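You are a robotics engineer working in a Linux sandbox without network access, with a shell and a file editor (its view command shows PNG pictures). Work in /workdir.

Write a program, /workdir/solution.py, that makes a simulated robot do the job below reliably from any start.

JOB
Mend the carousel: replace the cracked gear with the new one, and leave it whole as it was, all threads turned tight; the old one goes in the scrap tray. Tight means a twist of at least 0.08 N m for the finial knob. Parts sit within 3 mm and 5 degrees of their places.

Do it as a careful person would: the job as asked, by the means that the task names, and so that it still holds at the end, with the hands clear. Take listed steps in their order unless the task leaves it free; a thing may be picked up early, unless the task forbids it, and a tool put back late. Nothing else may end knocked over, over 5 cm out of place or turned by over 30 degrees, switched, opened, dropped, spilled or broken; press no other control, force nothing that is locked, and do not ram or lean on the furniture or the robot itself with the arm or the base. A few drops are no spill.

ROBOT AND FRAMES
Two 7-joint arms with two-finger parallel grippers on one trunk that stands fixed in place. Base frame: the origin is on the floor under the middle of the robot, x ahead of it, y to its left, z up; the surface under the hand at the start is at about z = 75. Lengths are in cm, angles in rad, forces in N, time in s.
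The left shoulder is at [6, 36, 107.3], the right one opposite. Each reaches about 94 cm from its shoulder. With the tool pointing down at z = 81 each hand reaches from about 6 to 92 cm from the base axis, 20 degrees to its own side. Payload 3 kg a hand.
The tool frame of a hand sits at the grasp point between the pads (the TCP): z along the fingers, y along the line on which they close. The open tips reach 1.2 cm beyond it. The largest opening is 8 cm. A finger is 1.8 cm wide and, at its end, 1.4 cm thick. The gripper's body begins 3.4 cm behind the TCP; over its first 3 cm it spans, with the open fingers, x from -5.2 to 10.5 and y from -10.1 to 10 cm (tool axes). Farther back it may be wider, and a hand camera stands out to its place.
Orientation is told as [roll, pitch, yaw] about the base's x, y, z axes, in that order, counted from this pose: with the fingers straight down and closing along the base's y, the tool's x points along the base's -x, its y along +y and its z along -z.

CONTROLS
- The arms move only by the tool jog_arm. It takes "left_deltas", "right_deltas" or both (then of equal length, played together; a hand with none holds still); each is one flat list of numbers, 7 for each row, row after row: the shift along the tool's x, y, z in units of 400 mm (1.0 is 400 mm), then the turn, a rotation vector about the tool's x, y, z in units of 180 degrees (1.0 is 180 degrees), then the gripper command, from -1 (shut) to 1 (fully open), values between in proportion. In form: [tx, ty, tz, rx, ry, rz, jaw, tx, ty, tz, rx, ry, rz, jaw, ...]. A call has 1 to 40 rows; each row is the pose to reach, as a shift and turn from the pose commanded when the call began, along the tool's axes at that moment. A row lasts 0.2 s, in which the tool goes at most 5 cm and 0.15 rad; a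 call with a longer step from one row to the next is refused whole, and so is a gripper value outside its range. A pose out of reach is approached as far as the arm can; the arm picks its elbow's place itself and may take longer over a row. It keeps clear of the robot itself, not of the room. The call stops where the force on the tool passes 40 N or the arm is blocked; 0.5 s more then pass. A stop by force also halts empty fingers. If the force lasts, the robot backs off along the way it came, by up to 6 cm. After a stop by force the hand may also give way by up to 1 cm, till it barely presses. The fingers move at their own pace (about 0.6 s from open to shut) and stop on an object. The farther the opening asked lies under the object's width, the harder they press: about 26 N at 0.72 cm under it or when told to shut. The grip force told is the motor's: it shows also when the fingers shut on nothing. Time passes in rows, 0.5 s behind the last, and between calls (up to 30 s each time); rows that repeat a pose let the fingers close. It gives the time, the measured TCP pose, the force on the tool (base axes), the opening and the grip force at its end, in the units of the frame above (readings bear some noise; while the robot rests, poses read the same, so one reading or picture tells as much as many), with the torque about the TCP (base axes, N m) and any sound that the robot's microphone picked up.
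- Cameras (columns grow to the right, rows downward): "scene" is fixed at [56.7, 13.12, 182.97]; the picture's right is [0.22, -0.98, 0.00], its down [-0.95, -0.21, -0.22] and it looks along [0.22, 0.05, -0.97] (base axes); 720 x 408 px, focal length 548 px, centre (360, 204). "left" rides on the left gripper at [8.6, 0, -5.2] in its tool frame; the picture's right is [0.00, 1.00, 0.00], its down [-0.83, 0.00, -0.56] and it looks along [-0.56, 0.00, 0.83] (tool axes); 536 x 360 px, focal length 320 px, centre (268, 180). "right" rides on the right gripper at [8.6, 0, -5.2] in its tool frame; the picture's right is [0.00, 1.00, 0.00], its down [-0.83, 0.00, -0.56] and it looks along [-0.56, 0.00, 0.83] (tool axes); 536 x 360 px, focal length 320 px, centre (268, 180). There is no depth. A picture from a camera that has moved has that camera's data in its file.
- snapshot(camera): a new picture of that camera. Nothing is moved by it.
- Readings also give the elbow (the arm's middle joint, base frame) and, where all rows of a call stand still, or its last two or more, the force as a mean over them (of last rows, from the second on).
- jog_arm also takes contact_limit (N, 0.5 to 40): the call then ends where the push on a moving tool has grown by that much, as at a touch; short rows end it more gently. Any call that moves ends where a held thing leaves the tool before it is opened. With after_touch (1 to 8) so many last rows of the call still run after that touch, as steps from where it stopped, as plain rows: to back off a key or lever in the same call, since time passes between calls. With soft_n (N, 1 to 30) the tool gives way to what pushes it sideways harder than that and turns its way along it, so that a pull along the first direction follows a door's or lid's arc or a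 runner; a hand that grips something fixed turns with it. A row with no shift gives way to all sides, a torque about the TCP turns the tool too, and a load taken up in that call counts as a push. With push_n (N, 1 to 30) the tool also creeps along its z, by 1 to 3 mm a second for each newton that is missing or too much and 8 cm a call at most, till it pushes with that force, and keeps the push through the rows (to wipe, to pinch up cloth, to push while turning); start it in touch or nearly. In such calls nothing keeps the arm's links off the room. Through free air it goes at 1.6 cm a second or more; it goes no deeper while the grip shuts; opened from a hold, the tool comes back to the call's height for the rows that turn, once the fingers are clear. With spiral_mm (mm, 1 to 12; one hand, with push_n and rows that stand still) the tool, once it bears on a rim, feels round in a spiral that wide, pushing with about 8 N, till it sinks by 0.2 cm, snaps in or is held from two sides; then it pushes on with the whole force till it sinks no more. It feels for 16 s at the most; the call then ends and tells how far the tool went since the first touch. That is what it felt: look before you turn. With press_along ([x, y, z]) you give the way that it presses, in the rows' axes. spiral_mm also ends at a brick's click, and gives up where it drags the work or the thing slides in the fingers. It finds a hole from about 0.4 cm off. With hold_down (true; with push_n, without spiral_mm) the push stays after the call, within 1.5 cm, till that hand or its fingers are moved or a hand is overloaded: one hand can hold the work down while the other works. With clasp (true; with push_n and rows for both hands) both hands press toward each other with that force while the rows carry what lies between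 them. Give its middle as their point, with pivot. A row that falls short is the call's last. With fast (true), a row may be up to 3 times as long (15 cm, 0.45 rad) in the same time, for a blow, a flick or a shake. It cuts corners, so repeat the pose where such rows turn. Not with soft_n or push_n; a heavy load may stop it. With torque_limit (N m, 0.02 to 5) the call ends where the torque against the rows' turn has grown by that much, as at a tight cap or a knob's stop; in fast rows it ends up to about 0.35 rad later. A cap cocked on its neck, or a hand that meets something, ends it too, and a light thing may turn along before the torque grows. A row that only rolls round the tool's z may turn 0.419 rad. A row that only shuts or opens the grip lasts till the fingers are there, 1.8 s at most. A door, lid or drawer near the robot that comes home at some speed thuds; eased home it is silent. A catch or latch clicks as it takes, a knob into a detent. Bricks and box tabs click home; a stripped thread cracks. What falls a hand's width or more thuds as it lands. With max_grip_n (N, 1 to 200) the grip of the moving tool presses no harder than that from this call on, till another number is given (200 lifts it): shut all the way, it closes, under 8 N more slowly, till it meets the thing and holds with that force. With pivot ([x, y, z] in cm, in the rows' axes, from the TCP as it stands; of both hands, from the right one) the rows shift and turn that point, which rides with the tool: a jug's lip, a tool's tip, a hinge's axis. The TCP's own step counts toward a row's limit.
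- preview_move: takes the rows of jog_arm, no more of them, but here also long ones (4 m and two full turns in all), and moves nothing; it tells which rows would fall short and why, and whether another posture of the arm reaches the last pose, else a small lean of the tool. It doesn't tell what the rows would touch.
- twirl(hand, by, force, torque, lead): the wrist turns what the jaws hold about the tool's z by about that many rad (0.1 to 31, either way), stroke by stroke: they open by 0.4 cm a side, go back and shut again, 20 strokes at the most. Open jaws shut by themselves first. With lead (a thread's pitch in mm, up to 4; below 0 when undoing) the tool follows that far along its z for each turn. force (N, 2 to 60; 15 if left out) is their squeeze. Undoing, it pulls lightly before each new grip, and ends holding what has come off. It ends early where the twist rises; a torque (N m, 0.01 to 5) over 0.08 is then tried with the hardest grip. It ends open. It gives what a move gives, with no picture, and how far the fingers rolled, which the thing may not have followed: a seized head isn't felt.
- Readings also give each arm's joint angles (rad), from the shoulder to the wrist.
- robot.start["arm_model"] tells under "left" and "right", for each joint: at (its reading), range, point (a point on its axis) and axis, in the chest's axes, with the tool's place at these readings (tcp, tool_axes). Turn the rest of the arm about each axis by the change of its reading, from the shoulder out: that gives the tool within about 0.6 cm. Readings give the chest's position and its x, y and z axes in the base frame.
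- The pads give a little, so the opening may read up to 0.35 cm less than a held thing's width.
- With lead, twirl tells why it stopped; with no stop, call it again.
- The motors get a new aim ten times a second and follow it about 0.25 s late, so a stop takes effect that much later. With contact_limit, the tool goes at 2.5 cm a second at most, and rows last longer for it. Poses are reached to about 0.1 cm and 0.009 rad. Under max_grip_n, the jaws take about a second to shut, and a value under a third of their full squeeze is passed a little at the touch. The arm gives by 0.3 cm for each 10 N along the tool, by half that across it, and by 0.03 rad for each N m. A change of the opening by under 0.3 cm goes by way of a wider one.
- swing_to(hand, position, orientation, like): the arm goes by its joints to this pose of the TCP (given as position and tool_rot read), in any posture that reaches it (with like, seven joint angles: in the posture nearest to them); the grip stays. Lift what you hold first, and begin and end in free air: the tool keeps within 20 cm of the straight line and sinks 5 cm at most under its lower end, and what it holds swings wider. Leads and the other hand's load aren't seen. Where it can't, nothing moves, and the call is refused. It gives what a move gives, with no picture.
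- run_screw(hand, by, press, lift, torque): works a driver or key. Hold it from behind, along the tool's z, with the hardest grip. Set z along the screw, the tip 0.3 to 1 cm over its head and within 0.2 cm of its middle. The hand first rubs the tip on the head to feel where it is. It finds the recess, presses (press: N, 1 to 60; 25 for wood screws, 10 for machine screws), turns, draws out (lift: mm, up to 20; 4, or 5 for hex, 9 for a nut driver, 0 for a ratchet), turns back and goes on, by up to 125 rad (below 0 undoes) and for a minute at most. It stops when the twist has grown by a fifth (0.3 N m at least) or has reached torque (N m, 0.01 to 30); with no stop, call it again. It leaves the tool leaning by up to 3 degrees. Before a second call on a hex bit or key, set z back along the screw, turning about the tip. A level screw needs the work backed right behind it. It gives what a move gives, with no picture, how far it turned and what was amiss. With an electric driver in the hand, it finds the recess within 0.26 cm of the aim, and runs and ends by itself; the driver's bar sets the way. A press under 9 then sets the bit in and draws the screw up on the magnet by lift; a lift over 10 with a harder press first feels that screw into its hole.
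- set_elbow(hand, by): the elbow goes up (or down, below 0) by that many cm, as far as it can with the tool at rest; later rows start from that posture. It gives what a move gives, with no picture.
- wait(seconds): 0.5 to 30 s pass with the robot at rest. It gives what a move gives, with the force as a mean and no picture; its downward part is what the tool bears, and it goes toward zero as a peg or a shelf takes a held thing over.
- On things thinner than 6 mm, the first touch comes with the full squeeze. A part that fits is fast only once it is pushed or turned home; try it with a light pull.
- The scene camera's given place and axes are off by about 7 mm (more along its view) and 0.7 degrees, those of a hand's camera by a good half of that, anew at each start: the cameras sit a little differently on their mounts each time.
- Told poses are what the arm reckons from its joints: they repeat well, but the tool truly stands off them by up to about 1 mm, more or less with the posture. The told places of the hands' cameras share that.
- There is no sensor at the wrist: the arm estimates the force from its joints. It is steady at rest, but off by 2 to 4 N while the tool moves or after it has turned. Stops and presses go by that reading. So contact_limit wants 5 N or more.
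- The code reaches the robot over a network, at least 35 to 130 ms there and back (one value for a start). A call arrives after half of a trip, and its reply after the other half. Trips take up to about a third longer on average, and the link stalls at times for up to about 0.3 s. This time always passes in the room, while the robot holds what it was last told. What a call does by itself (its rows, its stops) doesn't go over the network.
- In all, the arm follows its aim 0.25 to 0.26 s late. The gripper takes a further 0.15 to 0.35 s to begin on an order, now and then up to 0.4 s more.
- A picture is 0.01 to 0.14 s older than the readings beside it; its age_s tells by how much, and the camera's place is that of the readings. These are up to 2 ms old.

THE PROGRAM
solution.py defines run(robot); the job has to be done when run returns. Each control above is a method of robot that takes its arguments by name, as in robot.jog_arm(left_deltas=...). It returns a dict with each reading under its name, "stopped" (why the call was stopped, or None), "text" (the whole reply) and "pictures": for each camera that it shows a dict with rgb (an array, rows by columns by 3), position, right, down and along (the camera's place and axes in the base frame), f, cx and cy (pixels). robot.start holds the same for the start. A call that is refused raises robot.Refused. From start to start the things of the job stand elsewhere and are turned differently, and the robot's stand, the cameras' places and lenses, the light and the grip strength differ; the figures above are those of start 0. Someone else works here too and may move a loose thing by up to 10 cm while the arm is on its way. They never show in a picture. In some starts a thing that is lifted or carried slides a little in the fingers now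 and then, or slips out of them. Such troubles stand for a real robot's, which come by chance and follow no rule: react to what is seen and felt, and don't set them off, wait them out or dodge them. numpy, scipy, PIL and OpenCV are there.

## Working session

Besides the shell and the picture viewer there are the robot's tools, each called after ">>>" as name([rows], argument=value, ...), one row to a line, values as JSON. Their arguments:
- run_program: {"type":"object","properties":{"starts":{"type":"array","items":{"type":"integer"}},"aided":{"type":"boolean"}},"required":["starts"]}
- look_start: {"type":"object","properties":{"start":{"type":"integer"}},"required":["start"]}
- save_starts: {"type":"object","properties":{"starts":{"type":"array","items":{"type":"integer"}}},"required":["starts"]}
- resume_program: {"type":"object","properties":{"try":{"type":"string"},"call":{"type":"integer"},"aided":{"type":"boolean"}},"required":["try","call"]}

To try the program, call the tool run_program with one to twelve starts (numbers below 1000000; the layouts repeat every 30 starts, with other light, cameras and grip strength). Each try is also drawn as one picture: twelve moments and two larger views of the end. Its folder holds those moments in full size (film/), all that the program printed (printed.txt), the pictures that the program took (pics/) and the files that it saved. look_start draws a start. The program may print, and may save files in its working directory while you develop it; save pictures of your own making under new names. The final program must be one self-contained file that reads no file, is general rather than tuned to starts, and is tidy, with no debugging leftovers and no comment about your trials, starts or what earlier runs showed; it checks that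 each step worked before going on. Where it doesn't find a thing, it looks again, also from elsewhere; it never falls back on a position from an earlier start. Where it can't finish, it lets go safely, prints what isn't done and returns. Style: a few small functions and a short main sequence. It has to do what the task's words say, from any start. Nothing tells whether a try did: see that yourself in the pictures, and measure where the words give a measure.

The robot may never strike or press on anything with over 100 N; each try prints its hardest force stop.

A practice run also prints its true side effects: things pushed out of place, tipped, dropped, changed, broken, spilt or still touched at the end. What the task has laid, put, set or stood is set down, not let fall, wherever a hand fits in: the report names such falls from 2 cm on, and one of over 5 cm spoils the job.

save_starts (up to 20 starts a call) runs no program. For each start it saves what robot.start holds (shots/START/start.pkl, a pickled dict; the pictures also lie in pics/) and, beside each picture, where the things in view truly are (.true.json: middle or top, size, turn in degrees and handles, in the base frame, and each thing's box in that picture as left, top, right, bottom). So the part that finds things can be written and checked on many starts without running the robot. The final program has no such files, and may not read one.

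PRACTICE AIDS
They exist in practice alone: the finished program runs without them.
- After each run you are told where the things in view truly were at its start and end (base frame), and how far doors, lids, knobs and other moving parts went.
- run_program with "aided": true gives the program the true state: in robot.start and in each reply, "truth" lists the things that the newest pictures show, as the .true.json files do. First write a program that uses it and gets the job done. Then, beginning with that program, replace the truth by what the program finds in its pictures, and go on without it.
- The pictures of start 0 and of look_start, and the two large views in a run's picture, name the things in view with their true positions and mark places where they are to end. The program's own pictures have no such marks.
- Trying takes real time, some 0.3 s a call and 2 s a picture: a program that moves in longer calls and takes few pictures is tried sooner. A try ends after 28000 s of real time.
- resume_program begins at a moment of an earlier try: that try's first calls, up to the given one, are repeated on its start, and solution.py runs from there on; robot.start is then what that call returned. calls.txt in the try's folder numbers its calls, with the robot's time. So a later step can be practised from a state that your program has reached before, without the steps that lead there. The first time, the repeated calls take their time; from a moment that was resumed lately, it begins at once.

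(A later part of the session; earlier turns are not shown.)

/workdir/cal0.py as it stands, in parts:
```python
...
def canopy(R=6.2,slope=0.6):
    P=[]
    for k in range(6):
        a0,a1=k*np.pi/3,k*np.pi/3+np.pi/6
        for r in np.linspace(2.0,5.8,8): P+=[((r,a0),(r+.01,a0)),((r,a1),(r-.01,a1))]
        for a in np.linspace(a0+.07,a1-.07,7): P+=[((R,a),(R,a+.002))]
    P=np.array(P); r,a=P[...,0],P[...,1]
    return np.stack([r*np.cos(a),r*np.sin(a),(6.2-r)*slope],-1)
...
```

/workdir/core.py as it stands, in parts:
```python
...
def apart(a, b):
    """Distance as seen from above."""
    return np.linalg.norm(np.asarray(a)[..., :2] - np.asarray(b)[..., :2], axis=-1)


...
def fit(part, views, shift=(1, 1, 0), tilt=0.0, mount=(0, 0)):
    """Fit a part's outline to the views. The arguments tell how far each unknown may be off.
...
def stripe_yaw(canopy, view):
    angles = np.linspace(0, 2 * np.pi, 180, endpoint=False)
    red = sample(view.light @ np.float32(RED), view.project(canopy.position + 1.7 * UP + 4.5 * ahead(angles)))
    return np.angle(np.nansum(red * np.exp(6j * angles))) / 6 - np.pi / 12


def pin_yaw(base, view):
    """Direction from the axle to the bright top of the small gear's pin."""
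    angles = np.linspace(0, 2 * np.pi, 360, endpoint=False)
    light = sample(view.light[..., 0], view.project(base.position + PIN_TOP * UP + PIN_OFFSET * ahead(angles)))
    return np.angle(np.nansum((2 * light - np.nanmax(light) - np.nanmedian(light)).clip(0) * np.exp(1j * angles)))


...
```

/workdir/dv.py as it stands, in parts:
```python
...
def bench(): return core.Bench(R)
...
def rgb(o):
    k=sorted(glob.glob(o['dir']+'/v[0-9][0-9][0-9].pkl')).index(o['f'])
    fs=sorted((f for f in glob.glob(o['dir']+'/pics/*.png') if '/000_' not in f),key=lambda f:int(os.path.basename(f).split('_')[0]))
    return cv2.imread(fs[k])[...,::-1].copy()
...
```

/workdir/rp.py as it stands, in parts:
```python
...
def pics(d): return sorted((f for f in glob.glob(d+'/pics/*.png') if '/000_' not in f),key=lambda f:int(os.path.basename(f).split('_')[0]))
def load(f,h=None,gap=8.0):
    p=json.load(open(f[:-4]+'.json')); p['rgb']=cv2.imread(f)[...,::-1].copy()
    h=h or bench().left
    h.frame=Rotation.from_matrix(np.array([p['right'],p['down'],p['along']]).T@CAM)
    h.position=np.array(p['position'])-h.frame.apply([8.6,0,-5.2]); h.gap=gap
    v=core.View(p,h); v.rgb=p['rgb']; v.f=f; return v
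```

View /workdir/pics/a.png

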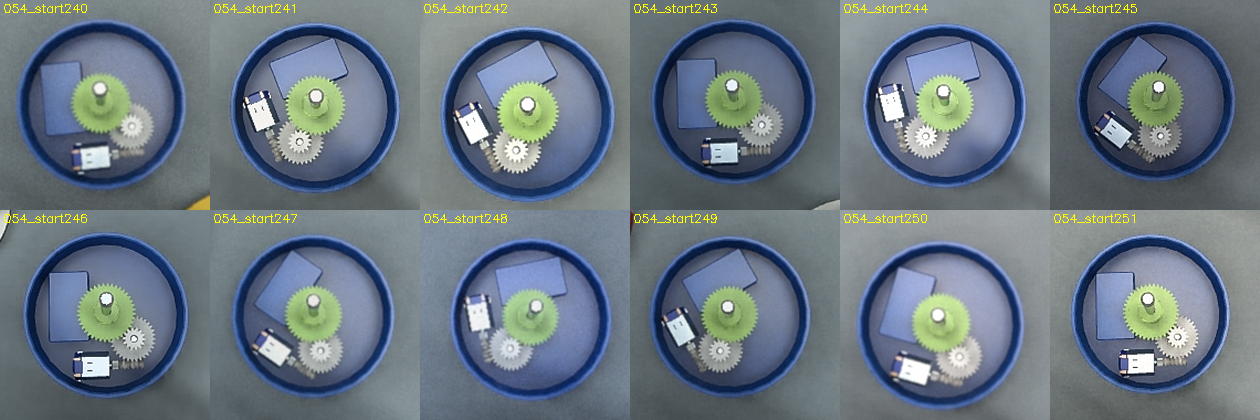

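View /workdir/runs/054_start247/film.png

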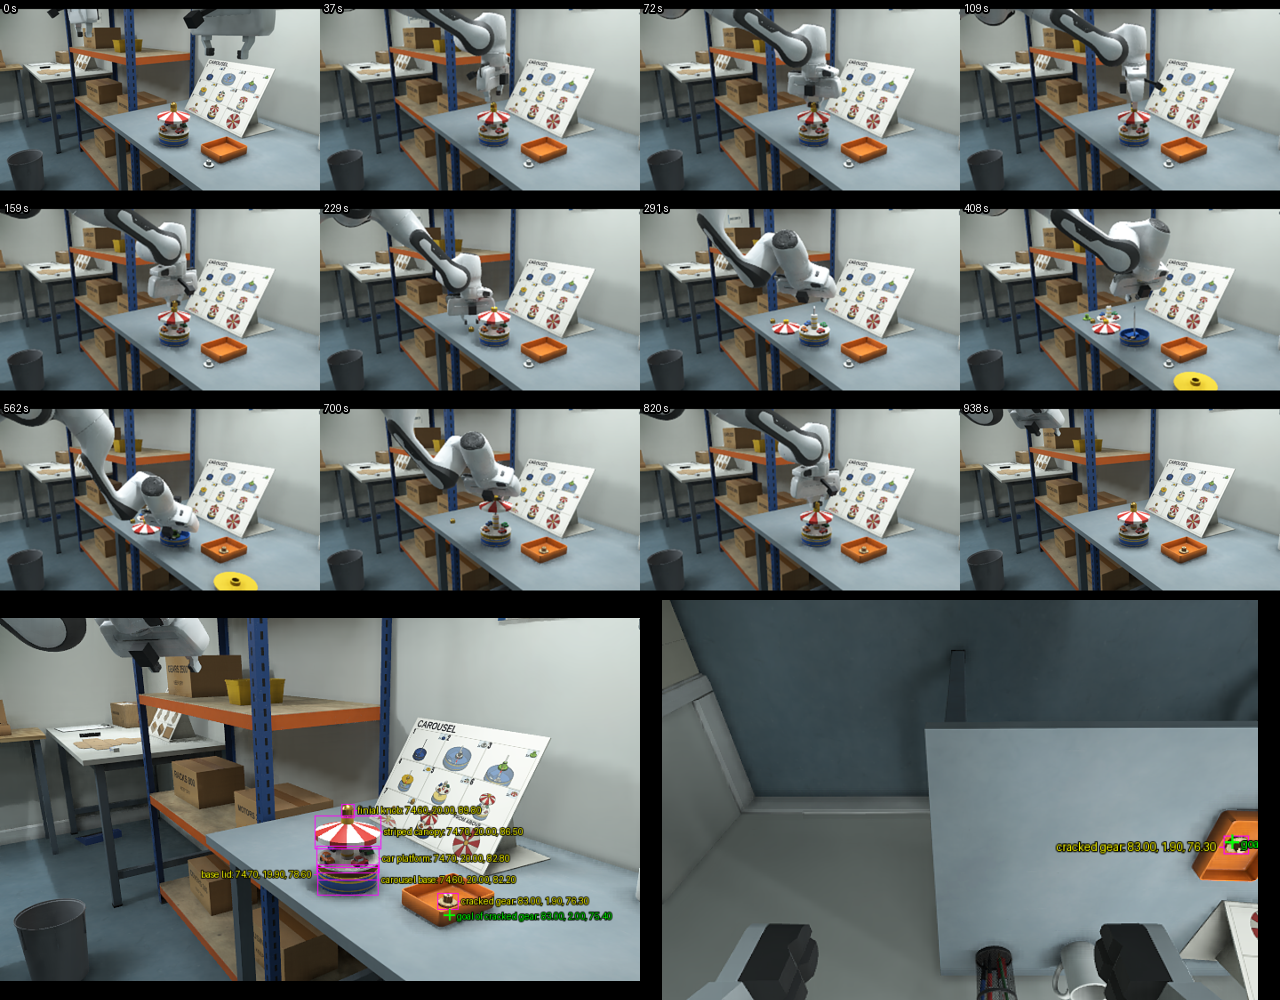

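```bash
cd /workdir && for r in 054_start244:397 054_start247:436 054_start249:471 053_start185:629; do d=${r%%:*}; n=${r##*:}; echo $d; sed -n "${n},$((n+45))p" runs/$d/calls.txt | awk '{printf "%s:%s ", $1, substr($4,1,4)}'; echo; done
cat > probe_twist.py <<'EOF'
import numpy as np
def yaws(robot):
    robot.wait(seconds=0.5)
    t={t['name']:t for t in robot.snapshot(camera='left')['truth'] if 'centre' in t}
    return {k:(v['yaw'],v['centre'][2]) for k,v in t.items() if k in('finial knob','carousel base','striped canopy')}
def run(robot):
    print('at',robot.start['left_position'],robot.start['left_finger_gap'],robot.start['stopped'])
    print('before',yaws(robot))
    robot.jog_arm(left_deltas=[0,0,0,0,0,0,-1]*2,max_grip_n=200)
    r=robot.jog_arm(left_deltas=sum([[0,0,z/40,0,0,0,-1] for z in np.linspace(.1,.7,7)],[]))
    t0=r['left_ft_torque'][2]; print('pressed',r['left_ft_force'],t0,r['left_finger_gap'])
    out=[]
    for _ in range(8):
        r=robot.jog_arm(left_deltas=[0,0,0,0,0,0.02/np.pi,-1]*2)
        out.append(round(r['left_ft_torque'][2]-t0,3))
    print('twist',out)
    robot.jog_arm(left_deltas=[0,0,0,0,0,0,-0.1]*2)
    print('after',yaws(robot))
EOF
cp probe_twist.py solution.py
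```

```text
054_start244
397:twir 398:jog_ 399:jog_ 400:wait 401:snap 402:jog_ 403:jog_ 404:jog_ 405:jog_ 406:jog_ 407:wait 408:snap 409:jog_ 410:jog_ 411:jog_ 412:jog_ 413:jog_ 414:wait 415:snap 416:jog_ 417:jog_ 418:jog_ 419:jog_ 420:jog_ 421:wait 422:snap 423:jog_ 424:jog_ 425:wait 426:snap 427:jog_ 428:jog_ 429:wait 430:snap 431:jog_ 432:jog_ 433:jog_ 434:jog_ 435:jog_ 436:jog_ 437:jog_ 438:jog_ 439:wait 440:snap 441:jog_ 
054_start247
436:twir 437:jog_ 438:jog_ 439:wait 440:snap 441:jog_ 442:jog_ 443:jog_ 444:jog_ 445:jog_ 446:wait 447:snap 448:jog_ 449:jog_ 450:jog_ 451:jog_ 452:jog_ 453:wait 454:snap 455:jog_ 456:jog_ 457:wait 458:snap 459:jog_ 460:jog_ 461:wait 462:snap 463:jog_ 464:jog_ 465:jog_ 466:jog_ 467:jog_ 468:jog_ 469:jog_ 470:jog_ 471:wait 472:snap 473:jog_ 
054_start249
471:twir 472:jog_ 473:jog_ 474:wait 475:snap 476:jog_ 477:jog_ 478:jog_ 479:jog_ 480:jog_ 481:wait 482:snap 483:jog_ 484:jog_ 485:jog_ 486:jog_ 487:jog_ 488:wait 489:snap 490:jog_ 491:jog_ 492:jog_ 493:jog_ 494:jog_ 495:wait 496:snap 497:jog_ 498:jog_ 499:jog_ 500:jog_ 501:jog_ 502:wait 503:snap 504:jog_ 505:jog_ 506:jog_ 507:jog_ 508:jog_ 509:wait 510:snap 511:twir 512:jog_ 513:jog_ 514:wait 515:snap 516:jog_ 
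053_start185
629:twir 630:jog_ 631:jog_ 632:wait 633:snap 634:jog_ 635:jog_ 636:jog_ 637:jog_ 638:jog_ 639:wait 640:snap 641:jog_ 642:jog_ 643:jog_ 644:jog_ 645:jog_ 646:wait 647:snap 648:jog_ 649:jog_ 650:jog_ 651:jog_ 652:jog_ 653:wait 654:snap 655:jog_ 656:jog_ 657:jog_ 658:jog_ 659:jog_ 660:wait 661:snap 662:jog_ 663:jog_ 664:jog_ 665:jog_ 666:jog_ 667:wait 668:snap 669:jog_ 670:jog_ 671:wait 672:snap 673:jog_ 674:jog_ 
```

>>> resume_program(try="054_start244", call=420, aided=true)

```text
start 244: the program ran to its end; ended at 826 s after 15 calls; force stops 0; side effects: none; picture: runs/055_start244/film.png
truly, at the start (base frame, cm): carousel base middle [83.5, 19.8, 82.2], turned -138.0 degrees; base lid middle [83.5, 19.8, 78.6], turned -138.0 degrees; car platform middle [83.5, 19.8, 82.8], turned -138.0 degrees; striped canopy middle [83.5, 19.8, 86.5], turned -138.0 degrees; new gear middle [85.2, 37.2, 75.9], turned -119.0 degrees; finial knob middle [83.5, 19.8, 89.8], turned -138.0 degrees; scrap tray top [70.4, -6.0, 75.4], turned -118.0 degrees; scrap tray middle [70.4, -6.0, 76.5], turned -118.0 degrees
truly, at the end (base frame, cm): carousel base middle [83.4, 19.2, 82.2], turned -146.0 degrees; base lid middle [83.5, 19.2, 78.6], turned -146.0 degrees; car platform middle [83.4, 19.1, 82.8], turned -146.0 degrees; striped canopy middle [83.4, 19.1, 86.5], turned -146.0 degrees; finial knob middle [83.4, 19.2, 89.8], turned 55.0 degrees; cracked gear middle [70.5, -6.0, 76.3], turned -168.0 degrees; scrap tray top [70.4, -6.0, 75.4], turned -118.0 degrees; leaflet middle [106.0, 40.2, 88.3], turned -94.0 degrees; scrap tray middle [70.4, -6.0, 76.5], turned -118.0 degrees; mug middle [110.5, -5.0, 79.7], turned -50.0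 degrees
at [83.14, 19.09, 90.06] 3.4 None
before {'carousel base': (-145.0, 82.2), 'striped canopy': (-146.0, 86.5), 'finial knob': (56.0, 89.8)}
pressed [0.0, -1.2, 11.3] -0.49 2.34
twist [0.23, 0.27, 0.28, 0.24, 0.25, 0.22, 0.1, 0.25]
after {'carousel base': (-146.0, 82.2), 'striped canopy': (-146.0, 86.5), 'finial knob': (55.0, 89.8)}
```

>>> resume_program(try="054_start247", call=452, aided=true)

```text
start 247: the program ran to its end; ended at 923 s after 15 calls; force stops 0; side effects: none; picture: runs/056_start247/film.png
truly, at the start (base frame, cm): carousel base middle [74.7, 20.0, 82.2], turned -97.0 degrees; base lid middle [74.7, 20.0, 78.6], turned -97.0 degrees; car platform middle [74.7, 20.0, 82.8], turned -97.0 degrees; striped canopy middle [74.7, 20.0, 86.5], turned -97.0 degrees; new gear middle [72.7, -1.1, 75.9], turned -72.0 degrees; finial knob middle [74.7, 20.0, 89.8], turned -97.0 degrees; scrap tray top [83.0, 2.0, 75.4], turned 177.0 degrees; scrap tray middle [83.0, 2.0, 76.5], turned 177.0 degrees
truly, at the end (base frame, cm): carousel base middle [75.6, 19.4, 82.2], turned -98.0 degrees; base lid middle [75.7, 19.4, 78.6], turned -93.0 degrees; car platform middle [75.7, 19.4, 82.8], turned -102.0 degrees; striped canopy middle [75.7, 19.4, 86.5], turned -103.0 degrees; finial knob middle [75.6, 19.4, 89.8], turned 134.0 degrees; cracked gear middle [83.0, 1.9, 76.3], turned -157.0 degrees; scrap tray top [83.0, 2.0, 75.4], turned 177.0 degrees; scrap tray middle [83.0, 2.0, 76.5], turned 177.0 degrees; leaflet middle [109.8, 25.7, 88.3], turned -97.0 degrees
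at [75.43, 19.39, 89.91] 3.42 None
before {'carousel base': (-98.0, 82.2), 'striped canopy': (-103.0, 86.5), 'finial knob': (134.0, 89.8)}
pressed [1.9, -3.7, 9.4] -0.9 2.33
twist [0.22, 0.24, 0.24, 0.27, 0.33, 0.28, 0.35, 0.31]
after {'carousel base': (-98.0, 82.2), 'striped canopy': (-103.0, 86.5), 'finial knob': (134.0, 89.8)}
```

>>> resume_program(try="054_start249", call=511, aided=true)

```text
start 249: the program ran to its end; ended at 1010 s after 15 calls; force stops 0; side effects: none; picture: runs/057_start249/film.png
truly, at the start (base frame, cm): carousel base middle [68.8, 16.8, 82.2], turned -126.0 degrees; base lid middle [68.8, 16.8, 78.6], turned -126.0 degrees; car platform middle [68.8, 16.8, 82.8], turned -126.0 degrees; striped canopy middle [68.8, 16.8, 86.5], turned -126.0 degrees; new gear middle [74.4, -2.1, 75.9], turned 7.0 degrees; finial knob middle [68.8, 16.8, 89.8], turned -126.0 degrees; scrap tray top [79.3, -14.8, 75.4], turned -115.0 degrees; scrap tray middle [79.3, -14.8, 76.5], turned -115.0 degrees
truly, at the end (base frame, cm): carousel base middle [69.2, 17.2, 82.2], turned -130.0 degrees; base lid middle [69.3, 17.2, 78.6], turned -130.0 degrees; car platform middle [69.3, 17.2, 82.8], turned -127.0 degrees; striped canopy middle [69.2, 17.2, 86.5], turned -127.0 degrees; finial knob middle [69.2, 17.2, 89.8], turned 107.0 degrees; cracked gear middle [79.2, -15.0, 76.3], turned -113.0 degrees; scrap tray top [79.3, -14.8, 75.4], turned -115.0 degrees; leaflet middle [98.8, 23.1, 88.3], turned -101.0 degrees; scrap tray middle [79.3, -14.8, 76.5], turned -115.0 degrees
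at [69.04, 17.01, 90.13] 3.74 the twist at the wrist rose to the torque asked for
before {'carousel base': (-128.0, 82.2), 'striped canopy': (-125.0, 86.5), 'finial knob': (109.0, 89.8)}
pressed [-2.1, 1.5, 11.6] -0.24 2.31
twist [0.08, 0.03, 0.04, 0.17, 0.27, 0.23, 0.39, 0.38]
after {'carousel base': (-130.0, 82.2), 'striped canopy': (-127.0, 86.5), 'finial knob': (107.0, 89.8)}
```

>>> resume_program(try="053_start185", call=666, aided=true)

```text
start 185: the program ran to its end; ended at 1335 s after 15 calls; force stops 0; side effects: none; picture: runs/058_start185/film.png
truly, at the start (base frame, cm): carousel base middle [78.7, 18.8, 82.2], turned -96.0 degrees; base lid middle [78.7, 18.8, 78.6], turned -96.0 degrees; car platform middle [78.7, 18.8, 82.8], turned -96.0 degrees; striped canopy middle [78.7, 18.8, 86.5], turned -96.0 degrees; new gear middle [73.1, 31.7, 75.9], turned 76.0 degrees; finial knob middle [78.7, 18.8, 89.8], turned -96.0 degrees; scrap tray top [84.5, -1.7, 75.4], turned -73.0 degrees
truly, at the end (base frame, cm): carousel base middle [79.1, 18.0, 82.2], turned -102.0 degrees; base lid middle [79.1, 17.9, 78.6], turned -100.0 degrees; car platform middle [79.1, 18.0, 82.8], turned -100.0 degrees; striped canopy middle [79.1, 18.0, 86.5], turned -103.0 degrees; finial knob middle [79.1, 18.0, 89.8], turned -18.0 degrees; cracked gear middle [84.9, -3.1, 76.3], turned 171.0 degrees; scrap tray middle [84.9, -3.0, 76.5], turned -70.0 degrees; leaflet middle [106.9, 40.7, 88.3], turned -95.0 degrees; mug middle [115.5, -5.0, 79.7], turned -50.0 degrees
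at [79.14, 17.97, 90.09] 3.45 None
before {'carousel base': (-102.0, 82.2), 'striped canopy': (-103.0, 86.5), 'finial knob': (-18.0, 89.8)}
pressed [-10.2, -0.1, 4.5] -0.42 2.32
twist [0.11, 0.19, 0.18, 0.26, 0.15, 0.04, 0.3, 0.25]
after {'carousel base': (-102.0, 82.2), 'striped canopy': (-103.0, 86.5), 'finial knob': (-18.0, 89.8)}
```

```bash
cd /workdir && cp core.py solution.py && cmp solution.py runs/054_start240/solution.py && echo restored
```

```text
restored
```

>>> run_program(starts=[252,256,257,261,262,263,269,283,294,301,307,320])

```text
start 252: the program ran to its end; ended at 875 s after 445 calls; force stops 0; side effects: none; picture: runs/059_start252/film.png
truly, at the start (base frame, cm): carousel base middle [80.9, 28.7, 82.2], turned -67.0 degrees; base lid middle [80.9, 28.7, 78.6], turned -67.0 degrees; car platform middle [80.9, 28.7, 82.8], turned -67.0 degrees; striped canopy middle [80.9, 28.7, 86.5], turned -67.0 degrees; new gear middle [69.9, 15.9, 75.9], turned 174.0 degrees; finial knob middle [80.9, 28.7, 89.8], turned -67.0 degrees; scrap tray top [79.2, -5.8, 75.4], turned -64.0 degrees; scrap tray middle [79.2, -5.8, 76.5], turned -64.0 degrees
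truly, at the end (base frame, cm): carousel base middle [80.8, 28.8, 82.2], turned -68.0 degrees; base lid middle [80.8, 28.8, 78.6], turned -68.0 degrees; car platform middle [80.8, 28.8, 82.8], turned -67.0 degrees; striped canopy middle [80.8, 28.8, 86.5], turned -67.0 degrees; finial knob middle [80.8, 28.8, 89.8], turned -138.0 degrees; cracked gear middle [79.0, -6.0, 76.3], turned -75.0 degrees; scrap tray top [79.2, -5.8, 75.4], turned -64.0 degrees
The carousel is mended.

start 256: the program ran to its end; ended at 827 s after 443 calls; force stops 0; side effects: none; picture: runs/059_start256/film.png
truly, at the start (base frame, cm): carousel base middle [81.1, 23.4, 82.2], turned -67.0 degrees; base lid middle [81.1, 23.4, 78.6], turned -67.0 degrees; car platform middle [81.1, 23.4, 82.8], turned -67.0 degrees; striped canopy middle [81.1, 23.4, 86.5], turned -67.0 degrees; new gear middle [74.0, 34.4, 75.9], turned -85.0 degrees; finial knob middle [81.1, 23.4, 89.8], turned -67.0 degrees; scrap tray top [71.8, 3.0, 75.4], turned -64.0 degrees; scrap tray middle [71.8, 3.0, 76.5], turned -64.0 degrees
truly, at the end (base frame, cm): carousel base middle [81.1, 23.4, 82.2], turned -68.0 degrees; base lid middle [81.1, 23.5, 78.6], turned -66.0 degrees; car platform middle [81.1, 23.4, 82.8], turned -67.0 degrees; striped canopy middle [81.1, 23.4, 86.5], turned -67.0 degrees; finial knob middle [81.1, 23.4, 89.8], turned -142.0 degrees; cracked gear middle [71.4, 2.9, 76.3], turned -68.0 degrees; scrap tray top [71.8, 3.0, 75.4], turned -64.0 degrees
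The carousel is mended.

start 257: the program ran to its end; ended at 858 s after 445 calls; force stops 0; side effects: none; picture: runs/059_start257/film.png
truly, at the start (base frame, cm): carousel base middle [73.7, 7.8, 82.2], turned -111.0 degrees; base lid middle [73.7, 7.8, 78.6], turned -111.0 degrees; car platform middle [73.7, 7.8, 82.8], turned -111.0 degrees; striped canopy middle [73.7, 7.8, 86.5], turned -111.0 degrees; new gear middle [80.8, 20.0, 75.9], turned -8.0 degrees; finial knob middle [73.7, 7.8, 89.8], turned -111.0 degrees; scrap tray top [76.0, -9.8, 75.4], turned -62.0 degrees; scrap tray middle [76.0, -9.8, 76.5], turned -62.0 degrees
truly, at the end (base frame, cm): carousel base middle [73.7, 7.7, 82.2], turned -112.0 degrees; base lid middle [73.7, 7.7, 78.6], turned -113.0 degrees; car platform middle [73.7, 7.7, 82.8], turned -113.0 degrees; striped canopy middle [73.7, 7.7, 86.5], turned -112.0 degrees; finial knob middle [73.7, 7.7, 89.8], turned 177.0 degrees; cracked gear middle [76.0, -10.0, 76.3], turned -168.0 degrees; scrap tray top [76.0, -9.8, 75.4], turned -62.0 degrees
The carousel is mended.

start 261: the program ran to its end; ended at 898 s after 445 calls; force stops 0; side effects: none; picture: runs/059_start261/film.png
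truly, at the start (base frame, cm): carousel base middle [74.2, 14.7, 82.2], turned -81.0 degrees; base lid middle [74.2, 14.7, 78.6], turned -81.0 degrees; car platform middle [74.2, 14.7, 82.8], turned -81.0 degrees; striped canopy middle [74.2, 14.7, 86.5], turned -81.0 degrees; new gear middle [68.9, 25.3, 75.9], turned 167.0 degrees; finial knob middle [74.2, 14.7, 89.8], turned -81.0 degrees; scrap tray top [70.6, -9.0, 75.4], turned 79.0 degrees; scrap tray middle [70.6, -9.0, 76.5], turned 79.0 degrees
truly, at the end (base frame, cm): carousel base middle [74.3, 14.7, 82.2], turned -79.0 degrees; base lid middle [74.3, 14.7, 78.6], turned -83.0 degrees; car platform middle [74.3, 14.7, 82.8], turned -81.0 degrees; striped canopy middle [74.3, 14.7, 86.5], turned -81.0 degrees; finial knob middle [74.3, 14.7, 89.8], turned -166.0 degrees; cracked gear middle [70.6, -9.0, 76.3], turned -79.0 degrees; scrap tray top [70.6, -9.0, 75.4], turned 79.0 degrees
The carousel is mended.

start 262: the program ran to its end; ended at 895 s after 445 calls; force stops 0; side effects: none; picture: runs/059_start262/film.png
truly, at the start (base frame, cm): carousel base middle [78.7, 16.2, 82.2], turned -57.0 degrees; base lid middle [78.7, 16.2, 78.6], turned -57.0 degrees; car platform middle [78.7, 16.2, 82.8], turned -57.0 degrees; striped canopy middle [78.7, 16.2, 86.5], turned -57.0 degrees; new gear middle [83.8, 31.7, 75.9], turned 37.0 degrees; finial knob middle [78.7, 16.2, 89.8], turned -57.0 degrees; scrap tray top [72.7, -7.2, 75.4], turned -78.0 degrees; scrap tray middle [72.7, -7.2, 76.5], turned -78.0 degrees
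truly, at the end (base frame, cm): carousel base middle [78.6, 16.1, 82.2], turned -57.0 degrees; base lid middle [78.6, 16.1, 78.6], turned -57.0 degrees; car platform middle [78.7, 16.1, 82.8], turned -55.0 degrees; striped canopy middle [78.7, 16.1, 86.5], turned -58.0 degrees; finial knob middle [78.6, 16.1, 89.8], turned -123.0 degrees; cracked gear middle [72.7, -7.5, 76.3], turned -77.0 degrees; scrap tray top [72.7, -7.2, 75.4], turned -78.0 degrees
The carousel is mended.

start 263: the program ran to its end; ended at 854 s after 426 calls; force stops 0; side effects: none; picture: runs/059_start263/film.png
truly, at the start (base frame, cm): carousel base middle [80.1, 19.9, 82.2], turned 180.0 degrees; base lid middle [80.1, 19.9, 78.6], turned 180.0 degrees; car platform middle [80.1, 19.9, 82.8], turned 180.0 degrees; striped canopy middle [80.1, 19.9, 86.5], turned 180.0 degrees; new gear middle [81.1, 35.3, 75.9], turned 111.0 degrees; finial knob middle [80.1, 19.9, 89.8], turned 180.0 degrees; scrap tray top [73.3, -9.3, 75.4], turned -53.0 degrees; scrap tray middle [73.3, -9.3, 76.5], turned -53.0 degrees
truly, at the end (base frame, cm): carousel base middle [80.1, 20.0, 82.2], turned 178.0 degrees; base lid middle [80.1, 20.0, 78.6], turned 179.0 degrees; car platform middle [80.1, 20.0, 82.8], turned 180.0 degrees; striped canopy middle [80.1, 20.0, 86.5], turned 180.0 degrees; finial knob middle [80.1, 20.0, 89.8], turned 113.0 degrees; cracked gear middle [73.4, -9.0, 76.3], turned -168.0 degrees; scrap tray top [73.3, -9.3, 75.4], turned -53.0 degrees
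The carousel is mended.

start 269: the program ran to its end; ended at 893 s after 447 calls; force stops 0; side effects: none; picture: runs/059_start269/film.png
truly, at the start (base frame, cm): carousel base middle [76.3, 10.9, 82.2], turned -40.0 degrees; base lid middle [76.3, 10.9, 78.6], turned -40.0 degrees; car platform middle [76.3, 10.9, 82.8], turned -40.0 degrees; striped canopy middle [76.3, 10.9, 86.5], turned -40.0 degrees; new gear middle [62.9, 20.9, 75.9], turned -51.0 degrees; finial knob middle [76.3, 10.9, 89.8], turned -40.0 degrees; scrap tray top [73.7, -12.1, 75.4], turned -128.0 degrees
truly, at the end (base frame, cm): carousel base middle [76.4, 10.8, 82.2], turned -38.0 degrees; base lid middle [76.4, 10.8, 78.6], turned -38.0 degrees; car platform middle [76.4, 10.8, 82.8], turned -38.0 degrees; striped canopy middle [76.4, 10.8, 86.5], turned -40.0 degrees; finial knob middle [76.4, 10.8, 89.8], turned -122.0 degrees; cracked gear middle [73.4, -12.1, 76.3], turned -78.0 degrees; scrap tray top [73.7, -12.1, 75.4], turned -128.0 degrees
The carousel is mended.

start 283: the program ran to its end; ended at 1017 s after 519 calls; force stops 0; side effects: none; picture: runs/059_start283/film.png
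truly, at the start (base frame, cm): carousel base middle [80.9, 10.0, 82.2], turned -101.0 degrees; base lid middle [80.9, 10.0, 78.6], turned -101.0 degrees; car platform middle [80.9, 10.0, 82.8], turned -101.0 degrees; striped canopy middle [80.9, 10.0, 86.5], turned -101.0 degrees; new gear middle [84.0, 23.1, 75.9], turned 90.0 degrees; finial knob middle [80.9, 10.0, 89.8], turned -101.0 degrees; scrap tray top [83.6, -13.1, 75.4], turned -98.0 degrees; scrap tray middle [83.6, -13.1, 76.5], turned -98.0 degrees
truly, at the end (base frame, cm): carousel base middle [80.8, 10.0, 82.2], turned -107.0 degrees; base lid middle [80.8, 10.1, 78.6], turned -99.0 degrees; car platform middle [80.8, 10.0, 82.8], turned -100.0 degrees; striped canopy middle [80.8, 10.0, 86.5], turned -96.0 degrees; finial knob middle [80.8, 10.0, 89.8], turned -169.0 degrees; cracked gear middle [83.6, -13.1, 76.3], turned -116.0 degrees; scrap tray top [83.6, -13.1, 75.4], turned -98.0 degrees
Trying again: the fingers are empty.
The carousel is mended.

start 294: the program ran to its end; ended at 906 s after 471 calls; force stops 0; side effects: none; picture: runs/059_start294/film.png
truly, at the start (base frame, cm): carousel base middle [81.0, 11.3, 82.2], turned -129.0 degrees; base lid middle [81.0, 11.3, 78.6], turned -129.0 degrees; car platform middle [81.0, 11.3, 82.8], turned -129.0 degrees; striped canopy middle [81.0, 11.3, 86.5], turned -129.0 degrees; new gear middle [71.0, 29.4, 75.9], turned 144.0 degrees; finial knob middle [81.0, 11.3, 89.8], turned -129.0 degrees; scrap tray top [78.0, -20.3, 75.4], turned -76.0 degrees; scrap tray middle [78.0, -20.3, 76.5], turned -76.0 degrees
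truly, at the end (base frame, cm): carousel base middle [80.8, 11.0, 82.2], turned -128.0 degrees; base lid middle [80.9, 10.9, 78.6], turned -127.0 degrees; car platform middle [80.9, 10.9, 82.8], turned -127.0 degrees; striped canopy middle [80.9, 10.9, 86.5], turned -128.0 degrees; finial knob middle [80.8, 11.0, 89.8], turned 157.0 degrees; cracked gear middle [78.0, -20.4, 76.3], turned 145.0 degrees; scrap tray top [78.0, -20.3, 75.4], turned -76.0 degrees
The carousel is mended.

start 301: the program ran to its end; ended at 849 s after 444 calls; force stops 0; side effects: none; picture: runs/059_start301/film.png
truly, at the start (base frame, cm): carousel base middle [84.8, 22.1, 82.2], turned -122.0 degrees; base lid middle [84.8, 22.1, 78.6], turned -122.0 degrees; car platform middle [84.8, 22.1, 82.8], turned -122.0 degrees; striped canopy middle [84.8, 22.1, 86.5], turned -122.0 degrees; new gear middle [71.6, 44.0, 75.9], turned -139.0 degrees; finial knob middle [84.8, 22.1, 89.8], turned -122.0 degrees; scrap tray top [80.1, -1.4, 75.4], turned -72.0 degrees; scrap tray middle [80.1, -1.4, 76.5], turned -72.0 degrees
truly, at the end (base frame, cm): carousel base middle [84.7, 22.1, 82.2], turned -123.0 degrees; base lid middle [84.7, 22.0, 78.6], turned -124.0 degrees; car platform middle [84.7, 22.1, 82.8], turned -122.0 degrees; striped canopy middle [84.7, 22.1, 86.5], turned -122.0 degrees; finial knob middle [84.7, 22.1, 89.8], turned 173.0 degrees; cracked gear middle [79.9, -1.6, 76.3], turned -161.0 degrees; scrap tray top [80.1, -1.4, 75.4], turned -72.0 degrees
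The carousel is mended.

start 307: the program ran to its end; ended at 885 s after 443 calls; force stops 0; side effects: none; picture: runs/059_start307/film.png
truly, at the start (base frame, cm): carousel base middle [74.7, 20.0, 82.2], turned -97.0 degrees; base lid middle [74.7, 20.0, 78.6], turned -97.0 degrees; car platform middle [74.7, 20.0, 82.8], turned -97.0 degrees; striped canopy middle [74.7, 20.0, 86.5], turned -97.0 degrees; new gear middle [72.7, -1.1, 75.9], turned -72.0 degrees; finial knob middle [74.7, 20.0, 89.8], turned -97.0 degrees; scrap tray top [83.0, 2.0, 75.4], turned 177.0 degrees
truly, at the end (base frame, cm): carousel base middle [74.7, 19.9, 82.2], turned -98.0 degrees; base lid middle [74.7, 19.9, 78.6], turned -93.0 degrees; car platform middle [74.6, 19.9, 82.8], turned -97.0 degrees; striped canopy middle [74.6, 19.9, 86.5], turned -95.0 degrees; finial knob middle [74.7, 19.9, 89.8], turned -168.0 degrees; cracked gear middle [82.8, 1.9, 76.3], turned -158.0 degrees; scrap tray top [83.0, 2.0, 75.4], turned 177.0 degrees
The carousel is mended.

start 320: the program ran to its end; ended at 896 s after 442 calls; force stops 0; side effects: none; picture: runs/059_start320/film.png
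truly, at the start (base frame, cm): carousel base middle [71.5, 17.0, 82.2], turned -67.0 degrees; base lid middle [71.5, 17.0, 78.6], turned -67.0 degrees; car platform middle [71.5, 17.0, 82.8], turned -67.0 degrees; striped canopy middle [71.5, 17.0, 86.5], turned -67.0 degrees; new gear middle [74.6, 34.7, 75.9], turned 174.0 degrees; finial knob middle [71.5, 17.0, 89.8], turned -67.0 degrees; scrap tray top [78.7, -7.4, 75.4], turned -61.0 degrees; scrap tray middle [78.7, -7.4, 76.5], turned -61.0 degrees
truly, at the end (base frame, cm): carousel base middle [71.4, 16.8, 82.2], turned -67.0 degrees; base lid middle [71.5, 16.8, 78.6], turned -67.0 degrees; car platform middle [71.5, 16.9, 82.8], turned -66.0 degrees; striped canopy middle [71.5, 16.8, 86.5], turned -67.0 degrees; finial knob middle [71.4, 16.8, 89.8], turned 147.0 degrees; cracked gear middle [78.4, -7.6, 76.3], turned -80.0 degrees; scrap tray top [78.7, -7.4, 75.4], turned -61.0 degrees
The carousel is mended.
```

```bash
cd /workdir && cat rp.py && cat t47.py && cat t60.py && ls runs/059_start283/pics | grep png | wc -l && ls runs/059_start283/pics | head -5; cat runs/059_start283/pics/$(ls runs/059_start283/pics | grep json | sed -n 10p)
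```

```text
"""dev: views of plain runs from their json files"""
from dv import *
import json
CAM=np.array([[0,1,0],[-0.83,0,-0.56],[-0.56,0,0.83]]); CAM/=np.linalg.norm(CAM,axis=1,keepdims=True)
def pics(d): return sorted((f for f in glob.glob(d+'/pics/*.png') if '/000_' not in f),key=lambda f:int(os.path.basename(f).split('_')[0]))
def load(f,h=None,gap=8.0):
    p=json.load(open(f[:-4]+'.json')); p['rgb']=cv2.imread(f)[...,::-1].copy()
    h=h or bench().left
    h.frame=Rotation.from_matrix(np.array([p['right'],p['down'],p['along']]).T@CAM)
    h.position=np.array(p['position'])-h.frame.apply([8.6,0,-5.2]); h.gap=gap
    v=core.View(p,h); v.rgb=p['rgb']; v.f=f; return v
from rp import *
d=sys.argv[1]; fs=pics(d); a,z=int(sys.argv[2]),int(sys.argv[3]); print(len(fs))
ims=[]
for k,f in list(enumerate(fs))[a:z]:
    v=load(f); print(k,os.path.basename(f),v.origin,v.axes[2]); ims.append(whole(None,.4,v.rgb,'%d %s'%(k,os.path.basename(f))))
sheet(ims,6,sys.argv[4] if len(sys.argv)>4 else 'pics/a.png')
# last straight-down picture of the open base (before the lid goes on)
from rp import *
import warnings; warnings.simplefilter('ignore')
ims=[]
for d in sorted(sum((glob.glob(f'runs/{r}_*') for r in sys.argv[1:]),[])):
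    fs=pics(d); home=np.array(json.load(open(fs[-1][:-4]+'.json'))['position']); A=np.zeros((360,536,3),np.uint8)
    for f in fs:
        p=json.load(open(f[:-4]+'.json'))
        if abs(p['position'][2]-103.1)>1 or apart(p['position'],home)>4: continue
        im=cv2.imread(f)[...,::-1]; c=im[120:310,175:365].astype(int)
        if (c[...,2]>1.8*c[...,0]+10).mean()>.04: A=im
    ims.append(crop(None,(268,212),190,210,(),d[5:],np.ascontiguousarray(A)))
sheet(ims,6)
79
000_left.json
000_left.png
000_right.json
000_right.png
000_scene.json
{"position": [79.92, 10.16, 103.18], "right": [0.4393, -0.8983, -0.0034], "down": [-0.8904, -0.4349, -0.1341], "along": [0.119, 0.0619, -0.9909], "f": 320.0, "cx": 268.0, "cy": 180.0, "age_s": 0.053}
```

```bash
cd /workdir && python t47.py runs/059_start283 14 68 pics/a.png | tail -n +1 | cut -c1-80 | head -1; python t47.py runs/054_start247 14 68 pics/b.png | head -1
```

```text
76
64
```

View /workdir/pics/a.png

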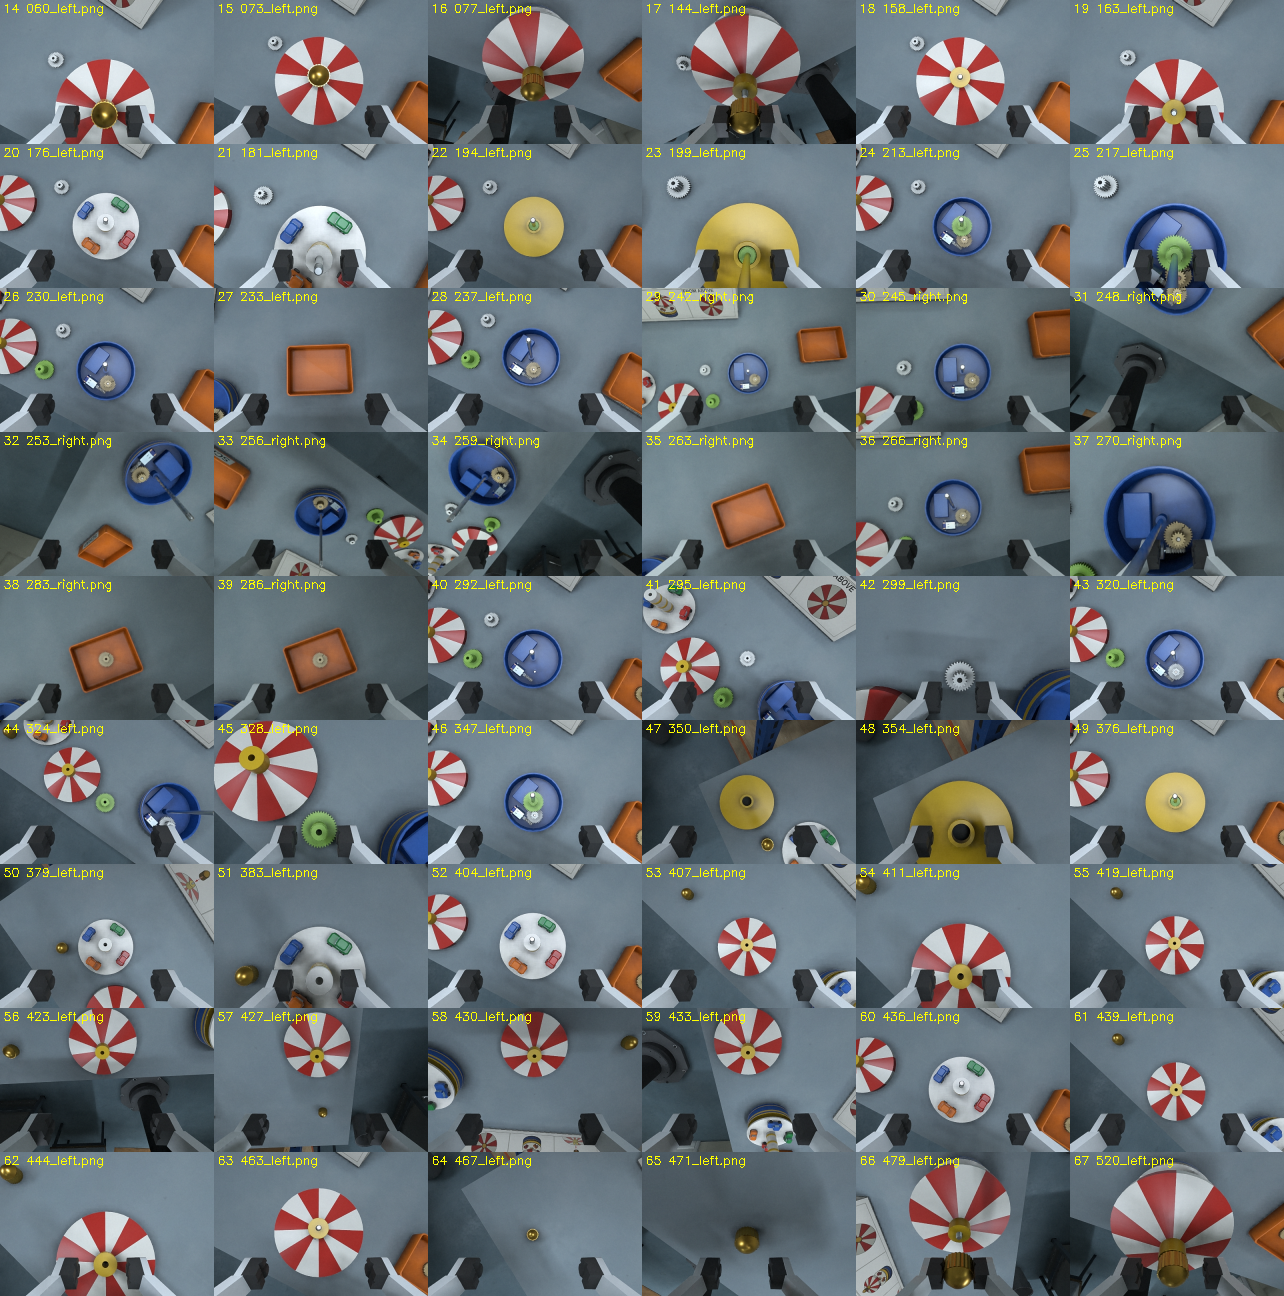

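View /workdir/pics/b.png

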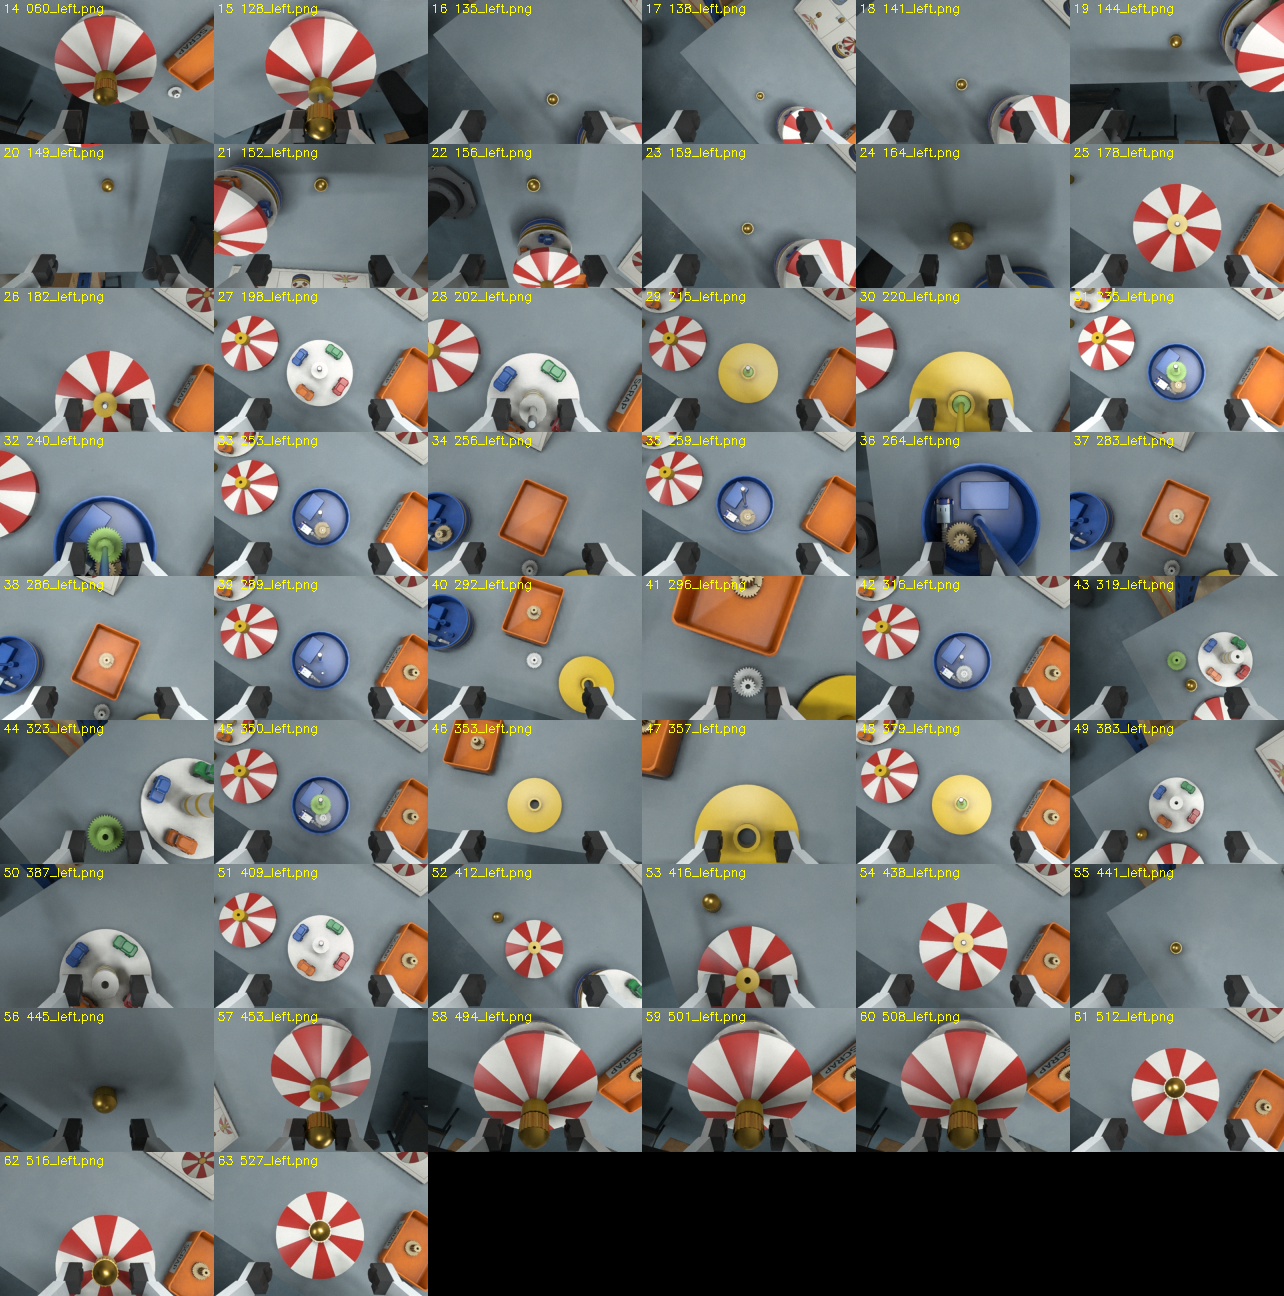

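```bash
cd /workdir && cat dv.py && cat > t70.py <<'EOF'
# direction of the open base in each straight-down picture of a plain run
from rp import *
import warnings; warnings.simplefilter('ignore')
for d in sorted(sum((glob.glob(f'runs/{r}*') for r in sys.argv[1:]),[])):
    fs=pics(d); b=bench()
    v=load(fs[-1],b.left); home=v.origin
    b.canopy.position=np.r_[home[:2]+0.5*v.axes[2][:2]/np.linalg.norm(v.axes[2][:2]),84.4]; b.canopy.yaw=core.stripe_yaw(b.canopy,v)
    p=core.fit(b.canopy,[v])[0]; b.base.position=np.r_[p[:2],75]
    out=[]
    for f in fs:
        p=json.load(open(f[:-4]+'.json'))
        if 'right' in f or abs(p['position'][2]-103.1)>1 or apart(p['position'],home)>5: continue
        v=load(f,b.left); c=v.rgb[120:310,175:365].astype(int)
        if (c[...,2]>1.8*c[...,0]+10).mean()<.04: continue
        pose,_,share=core.fit(b.base,[v]); b.base.position=pose[:3]
        if share>.6: out.append('%s:%.0f'%(os.path.basename(f)[:3],np.degrees(core.pin_yaw(b.base,v))))
    print(d[5:],*out)
EOF
python t70.py 053 054 059
```

```text
"""dev helpers: load logged views"""
import pickle, glob, os, re, sys, numpy as np, cv2, importlib
import core
from core import *
np.set_printoptions(suppress=True, precision=2, linewidth=200)
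NAMES={'base':'carousel base','cracked gear':'cracked gear','new gear':'new gear','green gear':'green drive gear','lid':'base lid','platform':'car platform','canopy':'striped canopy','finial':'finial knob','tray':'scrap tray'}
class R:
    start=pickle.load(open('/workdir/shots/0/start.pkl','rb'))
def bench(): return core.Bench(R)
def parts(): return {p.name:p for p in bench().things}
def meta(f):
    o=pickle.load(open(f,'rb')); o['f']=f; o['n']=int(re.search(r'v(\d+)\.pkl',f)[1]); o['dir']=os.path.dirname(f); o['tag']=o['dir'].replace('runs/','').replace('_start','_')+'#%d'%o['n']; return o
def rgb(o):
    k=sorted(glob.glob(o['dir']+'/v[0-9][0-9][0-9].pkl')).index(o['f'])
    fs=sorted((f for f in glob.glob(o['dir']+'/pics/*.png') if '/000_' not in f),key=lambda f:int(os.path.basename(f).split('_')[0]))
    return cv2.imread(fs[k])[...,::-1].copy()
def metas(pat): return [meta(f) for f in sorted(glob.glob(f'runs/{pat}/v[0-9][0-9][0-9].pkl'))]
def view(o):
    h=bench().left; h.mount=o['mount'].copy(); h.position=o['pos']; h.frame=Rotation.from_quat(o['quat']); h.gap=o['gap']
    return core.View(dict(o['pic'],rgb=rgb(o)),h)
def true(o,name):
    t=o['truth'].get(NAMES[name]); return None if t is None else np.r_[t['centre'][:2],t['foot_top_z'][0]]
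def sheet(ims,cols,out='pics/a.png'):
    ims=list(ims)
    while len(ims)%cols: ims.append(ims[0]*0)
    cv2.imwrite(out,np.vstack([np.hstack(ims[i:i+cols]) for i in range(0,len(ims),cols)])[...,::-1])
def crop(o,c,w,size=300,pts=(),label=None,img=None):
    s=size/w; M=np.array([[s,0,size/2-s*c[0]],[0,s,size/2-s*c[1]]])
    im=cv2.warpAffine(rgb(o) if img is None else img,M,(size,size),flags=cv2.INTER_CUBIC)
    for P,col in pts:
        for p in P:
            if np.isfinite(p).all(): cv2.circle(im,tuple(int(round(x)) for x in M@[p[0],p[1],1]),1,col,-1)
    cv2.putText(im,label or o['tag'],(3,12),0,.4,(255,255,0),1); return im
def whole(o,sc=.5,img=None,label=None):
    im=cv2.resize((rgb(o) if img is None else img),None,fx=sc,fy=sc,interpolation=cv2.INTER_AREA); cv2.putText(im,label or o['tag'],(3,12),0,.4,(255,255,0),1); return im
053_start185
053_start204 210:-171 228:-177 234:-177 289:-174 318:-179 345:-177
053_start223 209:-143 227:-144 233:-147 293:-144 321:-147 350:-144
053_start224
053_start225
053_start228 197:-94 215:-93 221:-95 252:-95 282:-89 309:-92
053_start229
053_start230 195:-107 213:-106 219:-106 243:-109 269:-106 298:-108
053_start235 201:-172 219:-174 225:-175 280:-173 306:-175 334:-173
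053_start236 195:-102 213:-103 219:-84 274:-101 303:-99 331:-101
053_start237 197:-84 215:-84 221:58 245:-84 275:-85 305:-84
053_start238
054_start240 195:-92 213:-92 219:-93 243:-94 270:-92 297:-93
054_start241 210:-170 227:-168 234:-176 258:-168 284:-166 310:-167
054_start242
054_start243 195:-108 212:-108 219:-85 274:-108 301:-107 330:-106
054_start244 210:-174 228:-174 234:178 258:-175 287:180 314:-176
054_start245
054_start246 194:-105 212:-106 218:-70 242:-106 271:-104 302:-104
054_start247 235:-138 253:-137 259:130
054_start248
054_start249
054_start250 195:-127 213:-126 219:-131 243:-124 269:-120 296:-126
054_start251
059_start252 195:-106 213:-105 219:-105 243:-105 272:-102 305:-104
059_start256 195:-109 213:-110 219:-115 243:-107 273:-102 300:-107
059_start257 195:-156 213:-156 219:-156 243:-156 270:-152 299:-153
059_start261
059_start262 195:-104 215:-103 221:-73 245:-104 276:-103 306:-102
059_start263 195:139 213:139 219:-20 243:139 272:139 299:138
059_start269
059_start283 213:-146 230:-145 237:-146 292:-146 320:-147 347:-148
059_start294 209:-169 227:-171 233:145 289:-173 314:-170 344:-170
059_start301 215:-169 235:-167 241:-168 265:-167 291:-167 321:-166
059_start307 197:-137 215:-137 222:-142 246:-140 272:-139 300:-139
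059_start320 195:-108 213:-108 219:-107 243:-109 270:-106 300:-105
```

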